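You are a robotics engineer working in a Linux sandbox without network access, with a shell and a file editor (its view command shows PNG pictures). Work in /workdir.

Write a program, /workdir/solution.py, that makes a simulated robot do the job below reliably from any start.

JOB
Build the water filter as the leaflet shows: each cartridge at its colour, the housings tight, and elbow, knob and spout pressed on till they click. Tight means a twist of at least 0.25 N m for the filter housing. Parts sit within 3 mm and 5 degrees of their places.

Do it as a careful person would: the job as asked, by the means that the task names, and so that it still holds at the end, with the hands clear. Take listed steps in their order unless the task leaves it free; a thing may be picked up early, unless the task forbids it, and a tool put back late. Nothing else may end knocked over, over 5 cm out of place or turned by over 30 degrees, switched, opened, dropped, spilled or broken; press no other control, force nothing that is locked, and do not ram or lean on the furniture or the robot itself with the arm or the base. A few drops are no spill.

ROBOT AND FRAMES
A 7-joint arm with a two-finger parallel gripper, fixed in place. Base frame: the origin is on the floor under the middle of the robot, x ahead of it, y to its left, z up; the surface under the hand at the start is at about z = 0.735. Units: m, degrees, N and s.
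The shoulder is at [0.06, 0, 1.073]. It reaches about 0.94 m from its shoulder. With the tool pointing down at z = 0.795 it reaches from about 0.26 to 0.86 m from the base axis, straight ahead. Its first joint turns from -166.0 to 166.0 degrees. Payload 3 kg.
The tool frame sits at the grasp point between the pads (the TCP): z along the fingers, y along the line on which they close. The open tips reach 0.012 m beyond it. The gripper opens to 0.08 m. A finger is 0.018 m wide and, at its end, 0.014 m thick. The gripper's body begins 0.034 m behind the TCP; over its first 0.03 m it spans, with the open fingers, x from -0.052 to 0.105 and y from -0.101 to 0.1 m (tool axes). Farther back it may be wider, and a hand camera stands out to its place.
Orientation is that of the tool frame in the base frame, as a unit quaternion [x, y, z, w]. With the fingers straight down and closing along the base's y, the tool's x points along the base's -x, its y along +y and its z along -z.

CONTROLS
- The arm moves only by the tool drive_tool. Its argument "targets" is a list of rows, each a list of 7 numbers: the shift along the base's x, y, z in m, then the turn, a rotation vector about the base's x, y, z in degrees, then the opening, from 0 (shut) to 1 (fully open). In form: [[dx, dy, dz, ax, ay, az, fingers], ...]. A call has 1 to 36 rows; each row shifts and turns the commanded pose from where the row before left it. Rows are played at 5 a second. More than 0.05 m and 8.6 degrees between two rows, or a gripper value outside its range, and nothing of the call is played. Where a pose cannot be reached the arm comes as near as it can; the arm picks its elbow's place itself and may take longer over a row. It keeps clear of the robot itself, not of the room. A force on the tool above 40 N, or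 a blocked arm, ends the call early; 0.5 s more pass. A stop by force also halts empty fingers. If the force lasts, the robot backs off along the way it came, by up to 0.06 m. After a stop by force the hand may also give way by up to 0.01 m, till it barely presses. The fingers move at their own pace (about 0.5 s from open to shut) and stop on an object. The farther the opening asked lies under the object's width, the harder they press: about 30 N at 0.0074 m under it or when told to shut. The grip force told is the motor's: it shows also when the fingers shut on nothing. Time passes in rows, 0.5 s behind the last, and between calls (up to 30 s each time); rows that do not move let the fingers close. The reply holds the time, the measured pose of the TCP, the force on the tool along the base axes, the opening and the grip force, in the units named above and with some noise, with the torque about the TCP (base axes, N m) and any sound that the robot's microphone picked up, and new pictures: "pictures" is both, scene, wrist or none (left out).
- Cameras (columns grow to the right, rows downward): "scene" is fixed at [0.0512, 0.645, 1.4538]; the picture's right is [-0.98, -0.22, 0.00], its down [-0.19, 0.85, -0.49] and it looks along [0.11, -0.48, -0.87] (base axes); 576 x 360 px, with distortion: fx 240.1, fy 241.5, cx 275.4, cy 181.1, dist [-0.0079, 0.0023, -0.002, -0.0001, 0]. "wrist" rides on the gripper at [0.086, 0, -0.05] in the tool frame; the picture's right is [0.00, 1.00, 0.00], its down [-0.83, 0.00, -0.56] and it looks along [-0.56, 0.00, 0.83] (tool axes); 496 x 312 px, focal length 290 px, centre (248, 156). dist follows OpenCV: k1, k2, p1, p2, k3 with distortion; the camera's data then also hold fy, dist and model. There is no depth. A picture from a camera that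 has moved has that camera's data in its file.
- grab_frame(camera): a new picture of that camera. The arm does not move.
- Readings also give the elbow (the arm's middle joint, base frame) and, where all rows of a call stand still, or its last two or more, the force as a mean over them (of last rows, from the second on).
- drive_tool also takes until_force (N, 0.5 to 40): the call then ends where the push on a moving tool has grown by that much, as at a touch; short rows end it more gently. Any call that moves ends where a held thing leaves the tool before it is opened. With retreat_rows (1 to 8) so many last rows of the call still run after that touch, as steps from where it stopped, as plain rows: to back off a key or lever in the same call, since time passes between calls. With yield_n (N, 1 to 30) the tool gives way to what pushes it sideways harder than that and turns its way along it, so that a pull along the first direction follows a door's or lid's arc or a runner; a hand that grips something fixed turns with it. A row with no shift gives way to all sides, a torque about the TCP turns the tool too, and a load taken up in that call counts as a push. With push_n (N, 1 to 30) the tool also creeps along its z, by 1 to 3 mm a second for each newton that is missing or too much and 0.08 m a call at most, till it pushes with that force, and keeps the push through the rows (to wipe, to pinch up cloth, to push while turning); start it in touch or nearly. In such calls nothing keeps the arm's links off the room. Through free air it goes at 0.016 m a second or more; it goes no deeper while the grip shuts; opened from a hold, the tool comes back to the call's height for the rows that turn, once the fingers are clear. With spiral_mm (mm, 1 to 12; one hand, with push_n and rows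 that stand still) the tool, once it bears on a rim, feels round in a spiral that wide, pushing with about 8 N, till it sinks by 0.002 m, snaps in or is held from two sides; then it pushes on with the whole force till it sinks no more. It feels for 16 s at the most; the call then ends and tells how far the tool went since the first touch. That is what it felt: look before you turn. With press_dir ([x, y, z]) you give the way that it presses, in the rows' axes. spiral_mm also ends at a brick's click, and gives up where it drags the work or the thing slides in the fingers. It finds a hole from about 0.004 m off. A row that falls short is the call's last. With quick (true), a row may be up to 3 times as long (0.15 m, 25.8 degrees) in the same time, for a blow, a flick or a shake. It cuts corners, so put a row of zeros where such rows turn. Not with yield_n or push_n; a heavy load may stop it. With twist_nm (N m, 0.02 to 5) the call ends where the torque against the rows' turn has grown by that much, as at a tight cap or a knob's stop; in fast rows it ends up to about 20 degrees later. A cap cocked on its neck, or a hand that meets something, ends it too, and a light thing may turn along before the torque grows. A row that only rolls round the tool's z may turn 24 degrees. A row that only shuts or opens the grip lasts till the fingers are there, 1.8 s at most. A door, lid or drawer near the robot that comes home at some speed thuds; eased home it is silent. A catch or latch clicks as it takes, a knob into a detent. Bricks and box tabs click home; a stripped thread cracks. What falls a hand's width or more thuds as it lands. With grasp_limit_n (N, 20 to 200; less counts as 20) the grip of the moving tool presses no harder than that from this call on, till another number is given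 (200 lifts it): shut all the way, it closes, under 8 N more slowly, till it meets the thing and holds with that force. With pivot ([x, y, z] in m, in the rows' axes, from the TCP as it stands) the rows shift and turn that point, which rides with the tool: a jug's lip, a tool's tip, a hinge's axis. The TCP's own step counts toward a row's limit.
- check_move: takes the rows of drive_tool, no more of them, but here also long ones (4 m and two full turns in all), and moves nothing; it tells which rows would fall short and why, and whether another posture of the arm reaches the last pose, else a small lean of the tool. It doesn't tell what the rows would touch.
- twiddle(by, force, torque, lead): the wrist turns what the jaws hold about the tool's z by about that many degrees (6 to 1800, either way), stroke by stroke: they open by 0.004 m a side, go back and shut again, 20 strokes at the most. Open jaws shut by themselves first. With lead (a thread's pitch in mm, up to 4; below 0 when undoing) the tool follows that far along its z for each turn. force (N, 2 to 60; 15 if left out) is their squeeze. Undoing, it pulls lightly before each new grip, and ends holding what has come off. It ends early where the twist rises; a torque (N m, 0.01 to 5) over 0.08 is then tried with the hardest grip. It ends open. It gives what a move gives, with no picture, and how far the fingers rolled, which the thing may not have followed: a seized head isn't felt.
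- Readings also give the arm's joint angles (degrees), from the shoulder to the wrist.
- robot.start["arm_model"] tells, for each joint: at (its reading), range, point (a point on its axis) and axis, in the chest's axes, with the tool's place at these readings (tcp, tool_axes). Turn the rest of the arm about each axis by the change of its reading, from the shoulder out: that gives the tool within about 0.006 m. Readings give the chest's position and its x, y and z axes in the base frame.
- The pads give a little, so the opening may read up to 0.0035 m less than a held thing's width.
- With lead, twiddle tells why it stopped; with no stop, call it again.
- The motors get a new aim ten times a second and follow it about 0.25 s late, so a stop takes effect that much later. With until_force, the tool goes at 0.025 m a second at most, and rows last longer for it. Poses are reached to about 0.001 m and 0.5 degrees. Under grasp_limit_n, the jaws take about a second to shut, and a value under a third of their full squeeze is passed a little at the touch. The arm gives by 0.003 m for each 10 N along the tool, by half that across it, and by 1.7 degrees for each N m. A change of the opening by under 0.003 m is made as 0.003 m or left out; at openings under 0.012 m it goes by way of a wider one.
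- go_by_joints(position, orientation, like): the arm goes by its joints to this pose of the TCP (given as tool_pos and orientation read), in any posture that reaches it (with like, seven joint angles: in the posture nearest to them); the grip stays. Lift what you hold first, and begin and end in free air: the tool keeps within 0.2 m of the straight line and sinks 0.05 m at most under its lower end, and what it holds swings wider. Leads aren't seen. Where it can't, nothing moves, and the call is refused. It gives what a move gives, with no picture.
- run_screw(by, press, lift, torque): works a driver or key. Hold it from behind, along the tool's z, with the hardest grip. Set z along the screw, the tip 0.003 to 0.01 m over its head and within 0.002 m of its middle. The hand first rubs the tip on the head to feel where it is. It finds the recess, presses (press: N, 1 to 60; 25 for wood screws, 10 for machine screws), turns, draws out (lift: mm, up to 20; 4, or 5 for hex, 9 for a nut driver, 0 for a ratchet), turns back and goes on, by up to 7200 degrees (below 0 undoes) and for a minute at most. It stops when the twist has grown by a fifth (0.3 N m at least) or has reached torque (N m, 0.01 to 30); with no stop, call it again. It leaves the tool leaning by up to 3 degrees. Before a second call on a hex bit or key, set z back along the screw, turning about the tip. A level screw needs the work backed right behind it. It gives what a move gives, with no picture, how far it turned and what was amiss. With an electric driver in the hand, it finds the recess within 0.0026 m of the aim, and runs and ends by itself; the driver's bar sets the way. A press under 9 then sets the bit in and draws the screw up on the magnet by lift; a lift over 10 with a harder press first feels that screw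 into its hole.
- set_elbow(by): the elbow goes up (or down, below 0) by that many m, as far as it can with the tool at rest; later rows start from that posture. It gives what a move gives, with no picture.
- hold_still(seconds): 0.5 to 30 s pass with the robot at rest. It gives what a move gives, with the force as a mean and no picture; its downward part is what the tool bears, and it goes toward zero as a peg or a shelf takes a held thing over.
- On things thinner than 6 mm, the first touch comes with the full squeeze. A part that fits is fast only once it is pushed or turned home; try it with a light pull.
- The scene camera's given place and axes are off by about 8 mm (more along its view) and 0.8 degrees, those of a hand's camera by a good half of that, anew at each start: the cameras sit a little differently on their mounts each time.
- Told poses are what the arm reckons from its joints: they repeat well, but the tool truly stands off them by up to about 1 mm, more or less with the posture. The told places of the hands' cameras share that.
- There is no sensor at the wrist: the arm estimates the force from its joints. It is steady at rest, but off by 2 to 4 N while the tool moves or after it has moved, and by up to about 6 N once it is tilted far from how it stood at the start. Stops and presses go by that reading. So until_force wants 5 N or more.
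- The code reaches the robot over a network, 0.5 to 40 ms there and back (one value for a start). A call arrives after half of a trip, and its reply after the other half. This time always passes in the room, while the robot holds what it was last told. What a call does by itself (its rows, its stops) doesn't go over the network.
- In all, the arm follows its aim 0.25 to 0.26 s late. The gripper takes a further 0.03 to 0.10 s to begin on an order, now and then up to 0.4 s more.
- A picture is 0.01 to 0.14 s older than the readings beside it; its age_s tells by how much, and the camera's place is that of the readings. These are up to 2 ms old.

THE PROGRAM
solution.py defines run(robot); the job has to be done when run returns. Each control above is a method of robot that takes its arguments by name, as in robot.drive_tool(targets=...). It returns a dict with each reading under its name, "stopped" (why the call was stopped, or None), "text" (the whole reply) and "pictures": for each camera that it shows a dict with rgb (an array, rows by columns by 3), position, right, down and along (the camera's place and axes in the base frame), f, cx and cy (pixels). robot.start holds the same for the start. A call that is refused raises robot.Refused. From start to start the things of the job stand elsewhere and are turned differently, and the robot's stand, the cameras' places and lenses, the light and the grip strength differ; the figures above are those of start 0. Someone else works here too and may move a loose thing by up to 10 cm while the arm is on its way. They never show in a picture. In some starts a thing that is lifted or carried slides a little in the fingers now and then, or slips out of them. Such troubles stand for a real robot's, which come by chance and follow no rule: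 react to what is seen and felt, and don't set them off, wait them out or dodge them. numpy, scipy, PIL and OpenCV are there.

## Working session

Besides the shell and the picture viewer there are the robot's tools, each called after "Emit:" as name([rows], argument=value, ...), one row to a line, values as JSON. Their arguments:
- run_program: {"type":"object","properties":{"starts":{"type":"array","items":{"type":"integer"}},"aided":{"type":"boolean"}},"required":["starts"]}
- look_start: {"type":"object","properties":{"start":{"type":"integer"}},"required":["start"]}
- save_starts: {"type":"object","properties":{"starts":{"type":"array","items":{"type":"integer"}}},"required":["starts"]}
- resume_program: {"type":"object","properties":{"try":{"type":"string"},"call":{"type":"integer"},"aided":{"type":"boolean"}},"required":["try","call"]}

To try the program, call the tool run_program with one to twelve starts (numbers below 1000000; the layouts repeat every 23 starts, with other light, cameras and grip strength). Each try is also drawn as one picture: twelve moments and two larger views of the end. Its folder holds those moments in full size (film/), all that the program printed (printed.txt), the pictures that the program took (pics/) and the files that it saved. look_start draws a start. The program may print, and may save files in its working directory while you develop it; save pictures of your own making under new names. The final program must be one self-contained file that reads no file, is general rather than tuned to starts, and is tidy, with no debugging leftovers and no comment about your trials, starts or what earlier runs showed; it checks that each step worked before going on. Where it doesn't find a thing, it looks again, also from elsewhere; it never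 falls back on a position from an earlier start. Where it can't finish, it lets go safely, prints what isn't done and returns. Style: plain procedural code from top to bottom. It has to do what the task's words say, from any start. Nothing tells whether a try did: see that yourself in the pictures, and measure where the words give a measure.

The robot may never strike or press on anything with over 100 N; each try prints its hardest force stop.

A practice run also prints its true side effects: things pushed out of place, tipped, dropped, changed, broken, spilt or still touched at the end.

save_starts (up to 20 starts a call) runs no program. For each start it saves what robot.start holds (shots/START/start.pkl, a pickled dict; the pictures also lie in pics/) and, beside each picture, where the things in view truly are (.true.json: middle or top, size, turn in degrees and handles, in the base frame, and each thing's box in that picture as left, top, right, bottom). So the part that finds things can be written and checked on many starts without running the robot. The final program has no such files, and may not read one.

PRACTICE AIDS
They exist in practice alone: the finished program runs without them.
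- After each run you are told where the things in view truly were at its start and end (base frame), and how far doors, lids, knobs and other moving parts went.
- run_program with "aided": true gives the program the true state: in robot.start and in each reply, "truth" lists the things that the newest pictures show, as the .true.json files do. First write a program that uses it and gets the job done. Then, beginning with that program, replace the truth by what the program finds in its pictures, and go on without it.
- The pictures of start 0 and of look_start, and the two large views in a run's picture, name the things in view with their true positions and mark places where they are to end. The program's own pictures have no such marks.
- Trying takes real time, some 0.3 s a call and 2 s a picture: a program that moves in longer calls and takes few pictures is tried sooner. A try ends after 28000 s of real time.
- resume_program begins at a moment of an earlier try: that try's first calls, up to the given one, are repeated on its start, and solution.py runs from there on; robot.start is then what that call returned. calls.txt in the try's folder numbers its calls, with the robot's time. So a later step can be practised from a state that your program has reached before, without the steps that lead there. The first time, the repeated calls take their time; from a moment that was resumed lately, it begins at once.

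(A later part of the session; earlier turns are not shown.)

```bash
cd /workdir && cat src/65_looking.py src/70_planning.py
```

```text
# ---------------------------------------------------------------------------- looking

GOOD_SCORE = 0.27
SURVEY_VIEWS = ((-330, -60, -45, 60, 400), (-330, -60, 45, 60, 400), (-100, -80, 90, 70, 380), (-60, -60, 0, 80, 350),
                (0, -40, -60, 55, 330), (100, -80, -75, 70, 380), (340, -80, -45, 60, 400), (340, -80, 45, 60, 400),
                (100, -60, 30, 45, 380))


def take_picture(job):
    pause(job, pictures='wrist')
    return read_picture(job['reply'])


def past_held(job, view):
    """A picture with the held part blanked out."""
    masks = [1 - silhouette(job, view, solid, 4) for solid in solids_of([job['held']] if job['held'] else [])]
    return dict(view, free=np.prod([view['free']] + masks, 0))


def viewpoints(target, distance):
    """Tool poses within easy reach that aim the camera at a target, with the yaw, pitch and distance of each."""
    yaw, pitch, scale = grid(np.arange(-90, 181, 15), np.arange(35, 91, 5), (0.85, 1, 1.15, 1.3))
    tools = turn(z=heading(target - SHOULDER) + yaw) @ turn(y=pitch - CAMERA_PITCH) @ DOWN
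    cameras = tools @ CAMERA_MOUNT
    tools[:, :3, 3] = target - distance * scale[:, None] * cameras[:, :3, 2] - cameras[:, :3, 3]
    easy = strain(tools) < 0.8
    return tools[easy], yaw[easy], pitch[easy], scale[easy]


def look_from_above(job, target, yaw, pitch, distance):
    """A list with one picture of a place, taken from well above everything; empty if the arm can't get there."""
    tools, yaws, pitches, scales = viewpoints(target, distance)
    costs = np.abs(yaws - yaw) / 30 + np.abs(pitches - pitch) / 15 + 3 * np.abs(scales - 1)
    for tool in [tools[k] for k in np.argsort(costs) if tools[k, 2, 3] > 970][:2]:
        if travel(job, tool):
            return [past_held(job, take_picture(job))]
    return []


def observe(job, thing, distance, count, target=None):
    """Pictures of a thing, or of one place on it, from several sides on which nothing hides it."""
    target = middle_of(thing) if target is None else target
    tools, _, pitches, scales = viewpoints(target, distance)
    if len(tools):
        free = clearance(tools, obstacles(job), hand_points(job)) > 30
        tools, pitches, scales = tools[free], pitches[free], scales[free]
    eyes = (tools @ CAMERA_MOUNT)[:, :3, 3]
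    marks = target + np.array([(0, 0, 0), (12, 0, 5), (-12, 0, 5), (0, 12, 5), (0, -12, 5)])
    rays = marks[:, None] + np.linspace(0.06, 0.8, 16)[:, None] * (eyes[:, None] - marks)[:, :, None]
    costs = 5 * (gaps(rays, obstacles(job, thing)).min(2) < 2).mean(1) + np.abs(pitches - 50) / 40 + 2 * scales + strain(tools)
    views = []
    for _ in range(count + 2):
        if len(views) < count and len(tools):
            here = tool_pose(job)
            best = np.argmin(costs + np.abs(posture(tools)['roll'] - posture(here)['roll']) / 200)
            costs += 3 * ramp(angle_between(eyes - target, eyes[best] - target), 60, 0)
            if travel(job, tools[best]):
                views.append(past_held(job, take_picture(job)))
    return views


def first_of(job, kind):
    return next(thing for thing in job['things'] if thing['kind'] == kind)


def facing_away(pose):
    """A pose, turned round if need be so that its y leads away from the robot."""
    return pose @ turn(z=180) if carry(inverse(pose), SHOULDER)[1] > 0 else pose


def survey(job):
    """Finds the base, sets the camera's place on the hand right by it, and then finds everything else."""
    for bearings in ((-40, 10, 60), (35, -15, -65)):
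        targets = [carry(shift(SHOULDER[0]) @ turn(z=bearing), (680, 0, TABLE)) for bearing in bearings]
        views = [view for target in targets for view in look_from_above(job, target, 0, 60, 580)]
        if not views:
            continue
        measure_light(job, views)
        base = search(job, views, 'base', np.array([500, 100, 0]), 700)
        for x, y, *view in SURVEY_VIEWS:
            views += look_from_above(job, carry(facing_away(base['pose']), (x, y, 0)), *view)
        measure_light(job, views)
        base = search(job, views, 'base', base['pose'][:3, 3], 130)
        fingers = dict(views[0], rgb=np.median([view['rgb'] for view in views], 0).astype(np.float32))
        if fit(job, views, [base], [10, 10, 5, 0.02, 0.02, 3], (12, 9, 7, 5, 3, 2, 1.5), fingers=fingers)[0] > 0.5:
            break
        job['mount'] = CAMERA_MOUNT
    else:
        return False
    job.update(base=base, things=[base], survey=views)
    board = search(job, views, 'board', base['pose'][:3, 3], 130)
    board['pose'] = facing_away(board['pose'])
    job['things'] += [board, new_thing('leaflet', board['pose'])]
    for kind in ('stand', 'rest', *['seal'] * 3, *['housing'] * 3, 'carbon', 'mineral', 'sediment', 'knob', 'elbow'):
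        job['things'].append(search(job, views, kind, base['pose'][:3, 3], 620))
    job['things'].append(search_spout(job, views, first_of(job, 'stand')))
    sharp = [thing for thing in job['things'] if thing['kind'] in ('seal', 'knob', *CARTRIDGES)
             and upright(thing) and thing['score'] > GOOD_SCORE]
    fit(job, views, [base] + sharp, [4, 4, 0.3, 0.01, 0.01, 3], (3, 2, 1.5), fingers=fingers)
    for thing in job['things']:
        if thing['kind'] in LENGTHS and thing['score'] < 0.2:
            locate(job, thing)
    return True


def rate(job, views, thing):
    """How well a thing, where it is thought to be, matches the pictures."""
    masks = [unexplained(job, view, things_but(job, thing, job['held'])) for view in views]
    edges = fit(job, views, [thing], [0.01] * 6, (1.5,))[0]
    return edges * likeness(job, views, masks, thing['kind'], thing['pose'][None], 5)[0]


def find_again(job, views, thing, radius):
    """Updates a thing's pose and score from new pictures, if they show it within a radius of its last place."""
    others = dict(job, things=things_but(job, thing))
    kept = dict(thing)
    edges = refit(others, views, kept, (6, 4, 3, 2, 1.5))
    kept['score'] = rate(others, views, kept) + 0.15 * ramp(edges, 0.65, 0.8)
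    options = [search(others, views, thing['kind'], middle_of(thing), radius), kept]
    if thing['kind'] == 'spout':
        options.append(search_spout(others, views, first_of(job, 'stand')))
    best = max(options, key=lambda option: option['score'])
    print('   find_again', thing['kind'], radius, [round(float(o['score']), 2) for o in options], 'moved', middle_of(best) - middle_of(thing))  # DEBUG
    if best['score'] < GOOD_SCORE * (0.6 if thing['kind'] == 'spout' else 1):
        return False
    thing.update(pose=best['pose'], score=best['score'])
    return True


def locate(job, thing):
    """Looks closely at a thing; where it isn't found, looks around it and then over the whole table."""
    distance = {'housing': 270, 'spout': 300, 'base': 380, **dict.fromkeys(CARTRIDGES, 250)}.get(thing['kind'], 200)
    support = {'seal': 'rest', 'spout': 'stand'}.get(thing['kind'])
    for wide in (0, 1, 2, None):
        before, views = middle_of(thing), observe(job, thing, distance, 3)
        if find_again(job, views, thing, 35 if wide == 0 else 45):
            if support:
                refit(job, views, first_of(job, support))
            if np.linalg.norm(middle_of(thing) - before) < 45:
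                return True
        elif wide is not None:
            around = np.r_[before[:2], BOARD]
            if wide == 0:
                places = [(around, yaw, 65, 430) for yaw in (-60, 0, 60)]
            else:
                places = [(carry(facing_away(job['base']['pose']), (x, y - 70 * wide + 70, 0)), yaw * (3 - 2 * wide), pitch, far + 60)
                          for x, y, yaw, pitch, far in SURVEY_VIEWS]
            views = [view for place in places for view in look_from_above(job, *place)]
            if support:
                find_again(job, views, first_of(job, support), 130)
            find_again(job, views, thing, (220, 700, 900)[wide])
    return False

# ---------------------------------------------------------------------------- planning

KEYED = ('elbow', 'spout')


def holds(places, yaws, tilts, width, backs=(0,), cost=0.0, steepest=-1, frame=np.eye(4)):
    """Ways to hold a part; those that lean no more than steepest will do for fitting it."""
    return [{'pose': shift(*place) @ frame @ turn(z=yaw) @ turn(y=tilt) @ DOWN @ shift(z=-back), 'width': width,
             'cost': cost + back / 10, 'final': abs(tilt) <= steepest}
            for place in places for yaw in yaws for tilt in tilts for back in backs]


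def ways_to_hold(kind):
    near, far = range(-25, 26, 5), [tilt for tilt in range(-140, 141, 10) if abs(tilt) > 25]
    if kind == 'seal':
        return [grip for back in (1, 6, 10) for grip in holds([(0, 0, 3)], [0], range(-80, 81, 5), 55, [back], back / 4, 25)]
    if kind in CARTRIDGES:
        return (holds([(0, 0, 79)], [0], [*near, *far], 33.4, (0, 4), steepest=40) +
                holds([(0, 0, 64), (0, 0, 49), (0, 0, 18)], [0], far, 33.4, (0, 4), cost=0.2))
    if kind == 'housing':
        return (holds([(0, 0, 103)], [0], near, 52, steepest=25) +
                holds([(0, 0, 92), (0, 0, 33)], [0], far, 52, (0, 5), cost=0.6) +
                holds([(0, 0, 11)], [0], [tilt for tilt in far if abs(tilt) > 90], 57, (0, 5), cost=1) +
                holds([(0, 0, 75), (0, 0, 58)], [0], far, 52, (0, 5)))
    if kind == 'knob':
        return (holds([(0, 0, 14.5), (0, 0, 16.5)], [0], range(-40, 41, 5), 26.4, steepest=40) +
                holds([(0, 0, 10), (0, 0, 16)], [0], far, 26.4, (0, 4), cost=1))
    if kind == 'elbow':
        yaws = [side + yaw for side in (0, 180) for yaw in range(-30, 31, 10)]
        return (holds([(0, 0, 24.5)], yaws, range(-55, 56, 5), 26, steepest=55) +
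                holds([(-5.5, 0, 23.6)], (-90, 90), range(-120, 121, 5), 37, (1, 4), cost=0.5) +
                holds([(0, 0, 15.5)], (0, 180), range(-30, 31, 10), 31, (2.5, 4), cost=0.5, frame=turn(x=90)) +
                holds([(0, 0, 15.5)], (0, 180), range(-30, 31, 10), 31, (2.5, 4), cost=0.5, frame=turn(x=-90)))
    arc = [(0, -35 + 35 * np.cos(a), 130 + 35 * np.sin(a)) for a in np.radians((70, 90))]
    return holds(arc, (-90, 90), range(-35, 36, 5), 10, steepest=35)


def grips_for(kind):
    """The ways to hold a part in which the hand doesn't foul it; one for fitting also has to show its foot."""
    grips, shape = [], SHAPES[kind]
    for grip in ways_to_hold(kind):
        pads = np.stack(grid((-9, -4, 0, 4, 9), np.array([-1, 1]) * (grip['width'] / 2 + 2), range(-20, 13, 4)), 1)
        palm, fingers = [gaps(carry(grip['pose'], points), shape).min() for points in (BODY_POINTS, pads)]
        camera = grip['pose'] @ CAMERA_MOUNT
        foot = (shape[0]['half'][0] + 1) * unit(camera[:3, 3] * [1, 1, 0])
        shown = angle_between(foot - camera[:3, 3], camera[:3, 2]) < 25.5 and not hidden(camera[:3, 3], foot[None], shape, 0)[0]
        if palm > 4.5 and fingers > 0.1:
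            grips.append(dict(grip, final=grip['final'] and (shown or kind == 'elbow')))
    return {key: np.array([grip[key] for grip in grips]) for key in grips[0]}


def raised(tools, distance):
    """Tool poses drawn back as nearly upward as the part between the fingers allows."""
    closing = tools[..., :3, 1]
    return shift(*(distance * unit(UP - closing[..., 2:] * closing)).T) @ tools


def on_rest(job, part):
    """Whether a part is a seal that lies flat on the rails of its rest."""
    return part['kind'] == 'seal' and upright(part) and gaps(middle_of(part), solids_of([first_of(job, 'rest')])) < 6


def in_the_way(job, part):
    """What the hand has to miss when it grips a part; lying parts count as thinner, since they roll aside."""
    rolling = [thing for thing in things_but(job, part) if thing['kind'] in LENGTHS and abs(thing['pose'][2, 2]) < 0.3]
    thinner = [dict(solid, half=(solid['half'][0] - 2.5, solid['half'][1])) for solid in solids_of(rolling)]
    return obstacles(job, part, *rolling, on_rest(job, part) and first_of(job, 'rest')) + thinner


def efforts(tools, widths, solids, lift):
    """How awkward it is to grip or let go at each tool pose and to rise from it; infinite where it can't be done."""
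    shape, widths = tools.shape[:-2], np.broadcast_to(widths, tools.shape[:-2]).ravel()
    tools = tools.reshape(-1, 4, 4)
    tilt, slope = angle_between(tools[:, :3, 2], -UP), np.abs(tools[:, 2, 1])
    load = np.maximum(strain(tools), strain(shift(z=lift) @ tools))
    costs = np.full(len(tools), np.inf)
    for width in np.unique(widths):
        chosen = np.flatnonzero((widths == width) & (load < 0.95) & (tilt < 95) & (slope < 0.5))
        tips = np.vstack([finger_points(width + 7), finger_points(width)])
        if len(chosen):
            fingers = clearance(tools[chosen], solids, tips)
            chosen, fingers = chosen[fingers > 0.7], fingers[fingers > 0.7]
        if len(chosen):
            body = np.min([clearance(raised(tools[chosen], d), solids, BODY_POINTS) for d in (0, 40)], 0)
            costs[chosen] = np.where(body > 3.5, 1.5 * ramp(body, 14, 3) + ramp(fingers, 5, 0), np.inf)
    costs += 2 * load ** 2 + (tilt / 60) ** 2 + 4 * slope + np.abs(posture(tools)['roll']) / 400
    return costs.reshape(shape)


def alike_poses(kind, pose):
    """All the poses in which a part would look the same."""
    if kind in KEYED:
        return pose[None]
    if abs(pose[2, 2]) < 0.998:
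        pose = pose @ turn(z=heading(pose[2, :3]))
    poses = pose @ SPINS
    return np.vstack([poses, poses @ shift(z=LENGTHS[kind]) @ turn(x=180)]) if kind in (*CARTRIDGES, 'seal') else poses


def free_spots(job, part):
    """Level, open places on the board or the table before it, the handiest first."""
    spots = carry(first_of(job, 'board')['pose'], np.stack(grid(np.arange(-400, 401, 40), np.arange(-290, 100, 30), [0]), 1))
    around = spots[:, None] + 65 * SPINS[::4, :3, 0]
    heights = ground_height(job, around.reshape(-1, 3)).reshape(len(spots), -1)
    spots[:, 2], around[..., 2] = heights[:, 0], heights
    masks = [view['free'] for view in job['survey']]
    wood = belief(job, job['survey'], masks, 'pine', around).min(1)
    room = gaps(spots, solids_of(things_but(job, part, first_of(job, 'board'))))
    usable = (np.ptp(heights, axis=1) < 1) & (room > 70) & ((heights[:, 0] > TABLE) | (wood > 0.35))
    costs = np.abs(np.hypot(*(spots - SHOULDER)[:, :2].T) - 520) - 2 * np.minimum(room, 190)
    chosen = []
    for spot in spots[usable][np.argsort(costs[usable])]:
        if all(np.linalg.norm(spot - other) > 130 for other in chosen):
            chosen.append(spot)
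    return chosen[:3]


def stops_for(job, part, spot):
    """Lots of poses in which a part can be put down at a spot, the best lot first; alike poses share a row."""
    if part['kind'] == 'spout':
        return [(first_of(job, 'stand')['pose'] @ shift(z=12.5) @ SPINS)[:, None]]
    ways = [shift(*spot) @ way for way in resting_ways(part['kind'])[:1 if part['kind'] == 'seal' else 3]]
    if part['kind'] == 'elbow':
        on_rim = [ways[0][::2] @ shift(z=2.7) @ turn(x=lean) for lean in (-12, 12)]
        return [poses[:, None] for poses in (ways[0], np.vstack(on_rim), np.vstack(ways[1:])[::2])]
    return [(ways[0] @ SPINS)[None]] + [way[::2, None] @ turn(z=[0, 180]) for way in ways[1:]]


def plan_move(job, part, seat, lift):
    """The best way to bring a part to its seat, or else to a stop from which it can be taken further; or None."""
    kind, solids, rest = part['kind'], in_the_way(job, part), first_of(job, 'rest')['pose']
    pose = shift(*part['pose'][:3, 3]) @ turn(z=heading(rest[:3, 0])) if on_rest(job, part) else part['pose']
    grips, poses = grips_for(kind), alike_poses(kind, pose)
    tools, widths, final = poses[:, None] @ grips['pose'], grips['width'], grips['final']
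    picking = efforts(tools, widths, solids, 40) + grips['cost']
    if on_rest(job, part):
        fingers = carry(inverse(rest) @ tools, finger_points(widths[0]))
        picking[((np.abs(fingers[..., 1]) > RAIL_GAP / 2) & (fingers[..., 2] < RAIL_TOP)).any(-1)] = np.inf
    for miss in part['misses']:
        picking += 2 * (separation(tools.reshape(-1, 4, 4), miss) < 12).reshape(picking.shape)
    if not np.isfinite(picking).any():
        return None
    seats = alike_poses(kind, seat)[:len(SPINS)]
    placing = np.full((len(seats), len(final)), np.inf)
    placing[:, final] = efforts(seats[:, None] @ grips['pose'][final], widths[final], solids, lift)
    ahead, goals, direct, tables = placing.min(0), seats[placing.argmin(0)], final.copy(), []
    for stops in [stops for spot in free_spots(job, part) for stops in stops_for(job, part, spot)]:
        if (picking + ahead).min() < 6 + 5 * len(tables):
            break
        tables.append((stops, efforts(stops[:, :, None] @ grips['pose'], widths, solids, 40)))
        for stops, table in tables * 3:
            onward = (table + grips['cost'] + ahead).min((1, 2), keepdims=True)
            through = (table + onward + 2).reshape(-1, len(final))
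            better = through.min(0) < ahead
            ahead[better], direct[better] = through.min(0)[better], False
            goals[better] = stops.reshape(-1, 4, 4)[through.argmin(0)[better]]
    spin, index = np.unravel_index(np.argmin(picking + ahead), picking.shape)
    plan = {'cost': picking[spin, index] + ahead[index], 'part': part, 'pose': poses[spin], 'tool': tools[spin, index],
            'width': widths[index], 'goal': goals[index], 'direct': direct[index]}
    return plan if np.isfinite(plan['cost']) else None
```

```bash
cd /workdir && cat src/80_handling.py src/85_fitting.py
```

```text
# ---------------------------------------------------------------------------- handling parts

TOUCH = 7.0
PEEK = 10.0


def lowest_point(part):
    return min(skin(piece, 0.01)[:, 2].min() for piece in solids_of([part]))


def opening_for(job, part, tool, width):
    """The widest opening around a part that the things next to it leave room for."""
    solids, plays = in_the_way(job, part), (22, 16, 11, 7)
    rooms = [clearance(tool[None], solids, finger_points(width + play))[0] for play in plays]
    return width + next(play for play, room in zip(plays, rooms) if room >= min(rooms[-1] - 0.5, 7))


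def standoff(job, part, tool):
    """How far the tool has to be raised for the fingers to pass well over a part."""
    top = max(skin(piece, 0.01)[:, 2].max() for piece in solids_of([part]))
    return max(top - carry(tool, finger_points(job['opening']))[:, 2].min(), 0) + 18


def still_there(job, part):
    """Checks in a new picture, if the part is in view, that it hasn't been moved."""
    view, others, seen = take_picture(job), dict(job, things=things_but(job, part)), dict(part)
    if len(visible_outline(part, obstacles(job, part), view, camera_of(job, view))[0]) < 20:
        print('   still_there: not in view')  # DEBUG
        return True
    edges = fit(others, [view], [seen], [0.7, 0.7, 0.01, 0.01, 0.01, 0.01], (7, 5, 3, 2))[0]
    print('   still_there', round(edges, 2), round(rate(others, [view], seen), 2), middle_of(seen) - middle_of(part))  # DEBUG
    return rate(others, [view], seen) > 0.06 and np.linalg.norm(middle_of(seen) - middle_of(part)) < 5


def let_go(job):
    """Opens the fingers and draws the hand up from the part."""
    part, dropped = job['held'], lost_hold(job)
    job['held'] = None
    if dropped:
        print('!! dropped', part['kind'], SPY.n)  # DEBUG
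        place = middle_of(part)
        part['pose'] = shift(*place[:2], ground_height(job, place[None])[0])
    set_opening(job, opening_for(job, part, job['aim'], job['width']))
    move_straight(job, raised(job['aim'], standoff(job, part, job['aim'])), pace=12)


def round_a_post(job, part):
    """Whether a part is a seal that hangs round one of the base's posts."""
    x, y, z = carry(inverse(job['base']['pose']), middle_of(part))
    return part['kind'] == 'seal' and np.hypot(np.abs(x - np.array(BOSSES)).min(), y) < 19 and z < BOSS_TOP + 20


def pick_up(job, plan):
    """Grips a part as planned and lifts it; tells whether it is then held."""
    part, tool, width = plan['part'], plan['tool'], plan['width']
    set_opening(job, opening_for(job, part, tool, width))
    above = raised(tool, standoff(job, part, tool))
    if travel(job, above) and not still_there(job, part):
        return False
    part['misses'].append(tool)
    if separation(tool_pose(job), above) > 5:
        print('!! pick_up: not reached', part['kind'], SPY.n)  # DEBUG
        return False
    move_straight(job, tool, pace=4, until_force=TOUCH)
    short = carry(inverse(tool_pose(job)), tool[:3, 3])
    if np.linalg.norm(short) > 2.5:
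        print('!! pick_up: touched early', part['kind'], SPY.n, short, job['reply']['contact_force'])  # DEBUG
        move_straight(job, above, pace=12)
        return False
    set_opening(job, width + 1)
    reached, least = set_opening(job, 0), 0.4 * width if part['kind'] == 'seal' else width - 5
    print('   gripped', round(reached, 1), job['reply']['gripper_force'])  # DEBUG
    lift = (plan['pose'][:3, 2] if part['kind'] == 'spout' else UP) * (11 if round_a_post(job, part) else 32)
    job.update(held=part, grip=shift(short[0], 0, short[2]) @ inverse(tool) @ plan['pose'], width=width)
    if not least < reached < width + 4 or move_straight(job, shift(*lift) @ job['aim'], 8, until_force=15):
        print('!! pick_up: bad grip', part['kind'], SPY.n, reached, job['reply']['stopped'])  # DEBUG
        let_go(job)
        return False
    part.update(misses=[], fast=False)
    return not lost_hold(job)


def measure_grip(job, views):
    """Takes from pictures how the held part really sits between the fingers; it may have slid or swung."""
    part, tool = job['held'], views[-1]['tool']
    views, supple = [dict(view, tool=tool) for view in views], part['kind'] == 'seal'
    part['pose'] = before = tool @ job['grip']
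    edges = edge_merit(job, views, part)

    def merit(poses):
        colours = likeness(job, views, [view['free'] for view in views], part['kind'], poses, 2)
        sunk = np.maximum(before[2, 3] - poses[:, 2, 3], 0)
        change = np.minimum((0.004 if supple else 0.012) * separation(shift(z=sunk) @ poses, before), 0.25)
        return edges(poses) + 0.5 * colours - 0.003 * sunk - change
    sink, swing = grid(np.arange(0, 25, 1.5), np.arange(-60, 61, 3))
    poses = shift(z=-sink) @ tool @ turn(y=swing) @ job['grip']
    slid = dict(part, pose=poses[np.argmax(merit(poses))])
    polish(slid, merit, [2.5, 0.2, 2.5, 2 * supple, 5 if supple else 2, 0], tool, 300)
    gain = np.diff(merit(np.array([before, slid['pose']])))[0]
    if gain > (0.3 if part['kind'] in ('knob', 'elbow') else 0.06):
        part['pose'] = slid['pose']
    leeway = [1.5, 0.3, 1.5, 2, 4, 0.1] if supple else [0.4, 0.15, 0.6, 0.2, 0.4, 0.2]
    found = fit(job, views, [part], leeway, (2.5, 2, 1.5), [tool])[0]
    print('   measure_grip', round(found, 2), 'gain', round(gain, 2), *step_between(inverse(tool) @ before, inverse(tool) @ part['pose']), _held_err(job, views))  # DEBUG
    job['grip'] = inverse(tool) @ part['pose']


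def tool_for(job, pose, height=0.0):
    """The tool pose that holds the part at a height over a pose."""
    return shift(z=height) @ pose @ inverse(job['grip'])


def lower(job, goal, height, force=TOUCH, pace=2.0):
    """Lowers the held part towards a height over a pose till it touches; tells the height that it got to."""
    move_straight(job, tool_for(job, goal, height), pace=pace, until_force=force)
    print('   lower', round(job['held']['pose'][2, 3] - goal[2, 3], 1), job['held']['pose'][:2, 3] - goal[:2, 3], job['reply']['contact_force'], (job['reply']['stopped'] or '')[:150])  # DEBUG
    return job['held']['pose'][2, 3] - goal[2, 3]


def sink_and_look(job, goal, height):
    """Lowers the held part to a height over a pose; gives two pictures of it, before different backgrounds."""
    views = []
    for level in (height + PEEK, height):
        if job['held']['pose'][2, 3] - goal[2, 3] > level + 2:
            lower(job, goal, level, pace=5)
        views.append(take_picture(job))
    return views


def reachable(job, tool):
    """Whether the hand, as it grips now, can take up a pose."""
    points = np.vstack([BODY_POINTS, finger_points(job['width'])])
    return strain(tool) < 1.1 and clearance(tool[None], obstacles(job), points)[0] > -1


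def put_down(job, goal):
    """Sets the held part down at a free place and lets go of it; tells whether that worked."""
    if not travel(job, tool_for(job, goal, 45 + PEEK)):
        return False
    views = sink_and_look(job, goal, 45)
    if lost_hold(job):
        return False
    if job['held']['kind'] != 'seal':
        measure_grip(job, views)
    if not reachable(job, tool_for(job, goal)) or move_straight(job, tool_for(job, goal, 40), pace=10):
        return False
    if lower(job, goal, 8, pace=5) < 10:
        lower(job, goal, -8)
    if lost_hold(job) or not job['reply']['stopped']:
        return False
    let_go(job)
    return True


def put_aside(job):
    """Frees the hand: sets the held part down at a free place, or else right below where it is."""
    part = job['held']
    for stops in [stops for spot in free_spots(job, part) for stops in stops_for(job, part, spot)]:
        goals = stops.reshape(-1, 4, 4)
        costs = efforts(goals @ inverse(job['grip']), job['width'], obstacles(job), 35)
        if lost_hold(job) or np.isfinite(costs.min()) and put_down(job, goals[np.argmin(costs)]):
            break
    if job['held'] and not lost_hold(job):
        move_straight(job, shift(z=TABLE - lowest_point(part) - 5) @ job['aim'], pace=3, until_force=TOUCH)
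    if job['held']:
        let_go(job)


# ---------------------------------------------------------------------------- fitting parts to the base

SEAT_HEIGHTS = {'seal': SLAB, 'housing': 40.0, 'elbow': SLAB, 'knob': SLAB, 'spout': SLAB, **dict.fromkeys(CARTRIDGES, BOSS_TOP)}
# Heights of a part's foot over its seat: where it is checked on the way down, where it has entered, where it is let go.
WAYS_DOWN = {'seal': ((54, 24), 13.5, 13), 'housing': ((124, 22), 16, 7.5), 'elbow': ((23,), 9.5, 0),
             'knob': ((20,), 7, 0), 'spout': ((28,), 13, 0), **dict.fromkeys(CARTRIDGES, ((34,), 11, 0))}
SNAPPING = ('elbow', 'knob', 'spout')
FEELERS = [(0, 0), (1.4, 0), (-1.4, 0), (0, 1.4), (0, -1.4), (2.8, 0), (-2.8, 0), (1.5, 1.8), (-1.5, -1.8), (1.5, -1.8),
           (-1.5, 1.8), (4.2, 0), (-4.2, 0)]
THREAD_PITCH, THREAD_ANGLE, TIGHT = 3.0, 1080.0, 0.4


def base_seen(job, views):
    """The base's pose as pictures show it; None if they don't show it about where it was thought to be."""
    seen, others = dict(job['base']), dict(job, things=things_but(job, job['base']))
    edges = fit(others, views, [seen], [1, 1, 0.2, 0.01, 0.01, 0.3], (5, 3, 2, 1.5))[0]
    print('   base_seen', round(edges, 2), *step_between(job['base']['pose'], seen['pose']))  # DEBUG
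    return seen['pose'] if edges > 0.35 and separation(seen['pose'], job['base']['pose']) < 4 else None


def centre_on_stub(job, view, goal):
    """A pose on the base, shifted to where a close picture shows the stub or boss that it is meant for."""
    pieces = [dict(piece, edges='top' if piece['colour'] == 'white' else 'sides foot top') for piece in SHAPES['base'][1:]
              if np.linalg.norm((job['base']['pose'] @ piece['pose'] - goal)[:2, 3]) < 10]
    stub = dict(job['base'], shape=pieces[:1])
    edges = fit(dict(job, things=[]), [view], [stub], [1, 1, 0.01, 0.01, 0.01, 0.01], (5, 3, 2, 1.5))[0]
    print('   stub', round(edges, 2), step_between(job['base']['pose'], stub['pose'])[0])  # DEBUG
    return stub['pose'] @ inverse(job['base']['pose']) @ goal if edges > 0.45 else goal


def line_up(job, seat, wary):
    """Brings the held part to just over its seat, checking the grip and the base; gives the pose to aim at, or None."""
    part, kind = job['held'], job['held']['kind']
    heights, _, release = WAYS_DOWN[kind]
    goals = alike_poses(kind, job['base']['pose'] @ seat)[:len(SPINS)]
    goal = goals[np.argmin(efforts(tool_for(job, goals, release), job['width'], obstacles(job), heights[0] - release))]
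    threaded = round_a_post(job, part) and np.linalg.norm((part['pose'] - goal)[:2, 3]) < 30
    if not reachable(job, tool_for(job, goal, release)) or not travel(job, tool_for(job, goal, heights[int(threaded)] + PEEK)):
        print('!! line_up: not got there', kind, SPY.n)  # DEBUG
        return None
    for height in heights[int(threaded):]:
        views = sink_and_look(job, goal, height)
        if lost_hold(job):
            return None
        if kind != 'seal' or height < heights[0]:
            measure_grip(job, views)
        if wary and height == heights[0] and base_seen(job, [past_held(job, view) for view in views]) is None:
            print('!! base not seen', kind, SPY.n)  # DEBUG
            locate(job, job['base'])
            return None
        if kind in (*SNAPPING, 'seal') and height == heights[0]:
            goal = centre_on_stub(job, past_held(job, views[-1]), goal)
        if not reachable(job, tool_for(job, goal, release)):
            print('!! line_up: not reachable after measuring', kind, SPY.n)  # DEBUG
            return None
        if part['pose'][2, 3] - goal[2, 3] < height - 4:
            rise(job, height - (part['pose'] - goal)[2, 3])
        move_straight(job, tool_for(job, goal, height), pace=5)
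    return goal


def over_rim(job, goal):
    """Lowers a seal a little way over its boss, and looks that it has stayed level, as it does if it clears the rim."""
    stopped_at = lower(job, goal, 13.5)
    measure_grip(job, [take_picture(job)])
    return stopped_at < 15.5 and angle_between(job['held']['pose'][:3, 2], goal[:3, 2]) < 4


def feel_in(job, goal):
    """Lowers the held part onto its stub, trying places close by if it lands on the rim; gives the pose that took it."""
    kind = job['held']['kind']
    heights, entered, release = WAYS_DOWN[kind]
    across = turn(z=heading(job['aim'][:3, 1]) - 90)
    for number, offset in enumerate(FEELERS):
        trial = shift(*carry(across, (*offset, 0))) @ goal
        if number:
            rise(job, max(heights[-1] - 2 - (job['held']['pose'] - goal)[2, 3], 4))
            move_straight(job, tool_for(job, trial, heights[-1] - 2))
        if (kind != 'seal' or over_rim(job, trial)) and lower(job, trial, release - 7) < entered:
            return None if lost_hold(job) else trial
        if lost_hold(job):
            break
    return None


def press_home(job, goal):
    """Presses the held part down till it clicks."""
    for force in (22, 30, 36):
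        if 'snap' not in job['sounds'] and not lost_hold(job):
            lower(job, goal, -16, force, pace=1.0)
    job['held']['fast'] = 'snap' in job['sounds']
    return job['held']['fast']


def insert(job, seat):
    """Puts the held part on its seat, and presses it on if it has to click; tells whether that worked."""
    for attempt in range(3):
        job['sounds'] = ''
        goal = line_up(job, seat, attempt == 0)
        goal = goal if goal is None else feel_in(job, goal)
        if goal is not None and (job['held']['kind'] not in SNAPPING or press_home(job, goal)):
            return True
        print('!! insert failed', job['held']['kind'], SPY.n)  # DEBUG
        if lost_hold(job) or rise(job, 8 if round_a_post(job, job['held']) else 25, until_force=15):
            break
    return False


def plan_stroke(job, housing, axis):
    """The grip and the angles, from first to last, of the longest stroke with which a housing can be turned."""
    angles, tilts = np.arange(0, -720, -5), np.arange(-24, 25, 4)
    grips = shift(z=103) @ turn(y=tilts) @ DOWN
    costs = efforts((axis @ turn(z=angles[:72]))[:, None] @ grips, 56, obstacles(job, housing), 10)
    strokes = []
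    for grip, tilt, column in zip(grips, tilts, np.tile(costs, (2, 1)).T):
        for first in range(72):
            count = min(np.argmax(np.r_[column[first:], np.inf] > 2.6), 29)
            rolls = posture(axis @ turn(z=angles[first:first + max(count, 1)]) @ grip)['roll']
            if count > 4 and np.abs(np.diff(rolls)).max() < 30:
                strokes.append((5 * count - 2 * abs(tilt) - 20 * column[first:first + count].mean(), grip,
                                angles[first], angles[first + count - 1]))
    return max(strokes, key=lambda stroke: stroke[0])[1:] if strokes else None


def screw(job, angle, pace):
    """Turns the hand clockwise down the thread till the twist rises; tells how far it turned."""
    before, count = job['aim'], int(np.ceil(angle / pace))
    drive(job, [(-UP * angle / count * THREAD_PITCH / 360, -UP * angle / count)] * count, twist_nm=TIGHT)
    return -step_between(before, job['aim'])[1][2]


def screw_tight(job, housing, seat):
    """Screws a housing down stroke by stroke, till two grips in a row meet the twist; tells whether it got tight."""
    axis = job['base']['pose'] @ seat
    stroke = plan_stroke(job, housing, axis)
    if stroke is None:
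        return False
    grip, first, last = stroke
    print('   stroke', first, last, grip[:3, 2])  # DEBUG
    start, turned, stops = axis @ turn(z=first) @ grip, 0.0, 0
    set_opening(job, 64)
    if not travel(job, shift(z=55) @ start):
        return False
    blocked = move_straight(job, shift(z=THREAD_ANGLE * THREAD_PITCH / 360) @ start, pace=5, until_force=TOUCH)
    while not blocked and stops < 2 and turned < THREAD_ANGLE + 720 and abs(set_opening(job, 0) - 52) < 4:
        quick = 0 if stops else np.clip(THREAD_ANGLE - 25 - turned, 0, first - last)
        done = screw(job, quick, 7) if quick else 0
        if not (quick and job['reply']['stopped']) and quick < first - last:
            done += screw(job, first - last - quick, 1.5 if turned < THREAD_ANGLE + 60 else 2.5)
        turned += done
        met = 'torque' in (job['reply']['stopped'] or '')
        stops = met * (1 + stops * (done < 15))
        print('   turned', round(turned), job['reply']['torque'], job['reply']['contact_force'], (job['reply']['stopped'] or '')[:60])  # DEBUG
        set_opening(job, 64)
        trust_readings(job, 0.2)
        if stops < 2:
            blocked = move_straight(job, shift(z=max(THREAD_ANGLE - turned, 0) * THREAD_PITCH / 360) @ start)
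    set_opening(job, 64)
    rise(job, 50)
    housing['fast'] = stops == 2
    return housing['fast']


def sits_on(part, place, highest=3.0):
    """Whether a part stands at a place, square and turned the right way, and no higher over it than highest."""
    pose = min(alike_poses(part['kind'], part['pose']), key=lambda pose: np.abs(pose - place).sum())
    x, y, z = carry(inverse(place), pose[:3, 3])
    askew = [angle_between(pose[:3, axis], place[:3, axis]) for axis in ((0, 2) if part['kind'] in KEYED else (2,))]
    return np.hypot(x, y) < 2.8 and -6 < z < highest and max(askew) < 4.5


def inspect(job, part, seat):
    """Looks whether a part sits well on its seat, and leaves it with the pose in which it is seen."""
    kind, base = part['kind'], job['base']
    part['pose'] = base['pose'] @ seat
    views = observe(job, part, 300 if LENGTHS[kind] > 50 else 220, 2, carry(part['pose'], UP * min(LENGTHS[kind] / 2, 60)))
    seen = base_seen(job, views)
    seen = base['pose'] if seen is None else seen
    base['pose'] = shift(*0.4 * (seen - base['pose'])[:2, 3]) @ base['pose']
    place, starts = seen @ seat, list(shift(z=[0, 6, 12]))
    if kind == 'seal':
        starts += list(shift(z=11) @ SPINS[::6] @ turn(y=20))
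    options, others = [dict(part, pose=place @ start) for start in starts], dict(job, things=things_but(job, part))
    scores = np.array([fit(others, views, [option], [0.7, 0.7, 3, 1.5, 1.5, 4], (6, 4, 3, 2, 1.5), [place])[0] for option in options])
    best = np.argmax(scores - 0.04 * (np.arange(len(scores)) > 0))
    part['pose'] = options[best]['pose']
    print('   inspect', scores, round(rate(job, views, part), 2), *step_between(place, part['pose']))  # DEBUG
    return scores[best] > 0.45 and sits_on(part, place)


def join_base(job, part, seat):
    """From now on a fitted part counts as a piece of the base."""
    firm = part['kind'] in ('housing', 'knob', 'elbow')
    pieces = [dict(piece, pose=seat @ piece['pose'], edges=piece['edges'] * firm) for piece in part['shape']]
    job['base']['shape'] = job['base']['shape'] + pieces
    job['things'] = things_but(job, part)
```

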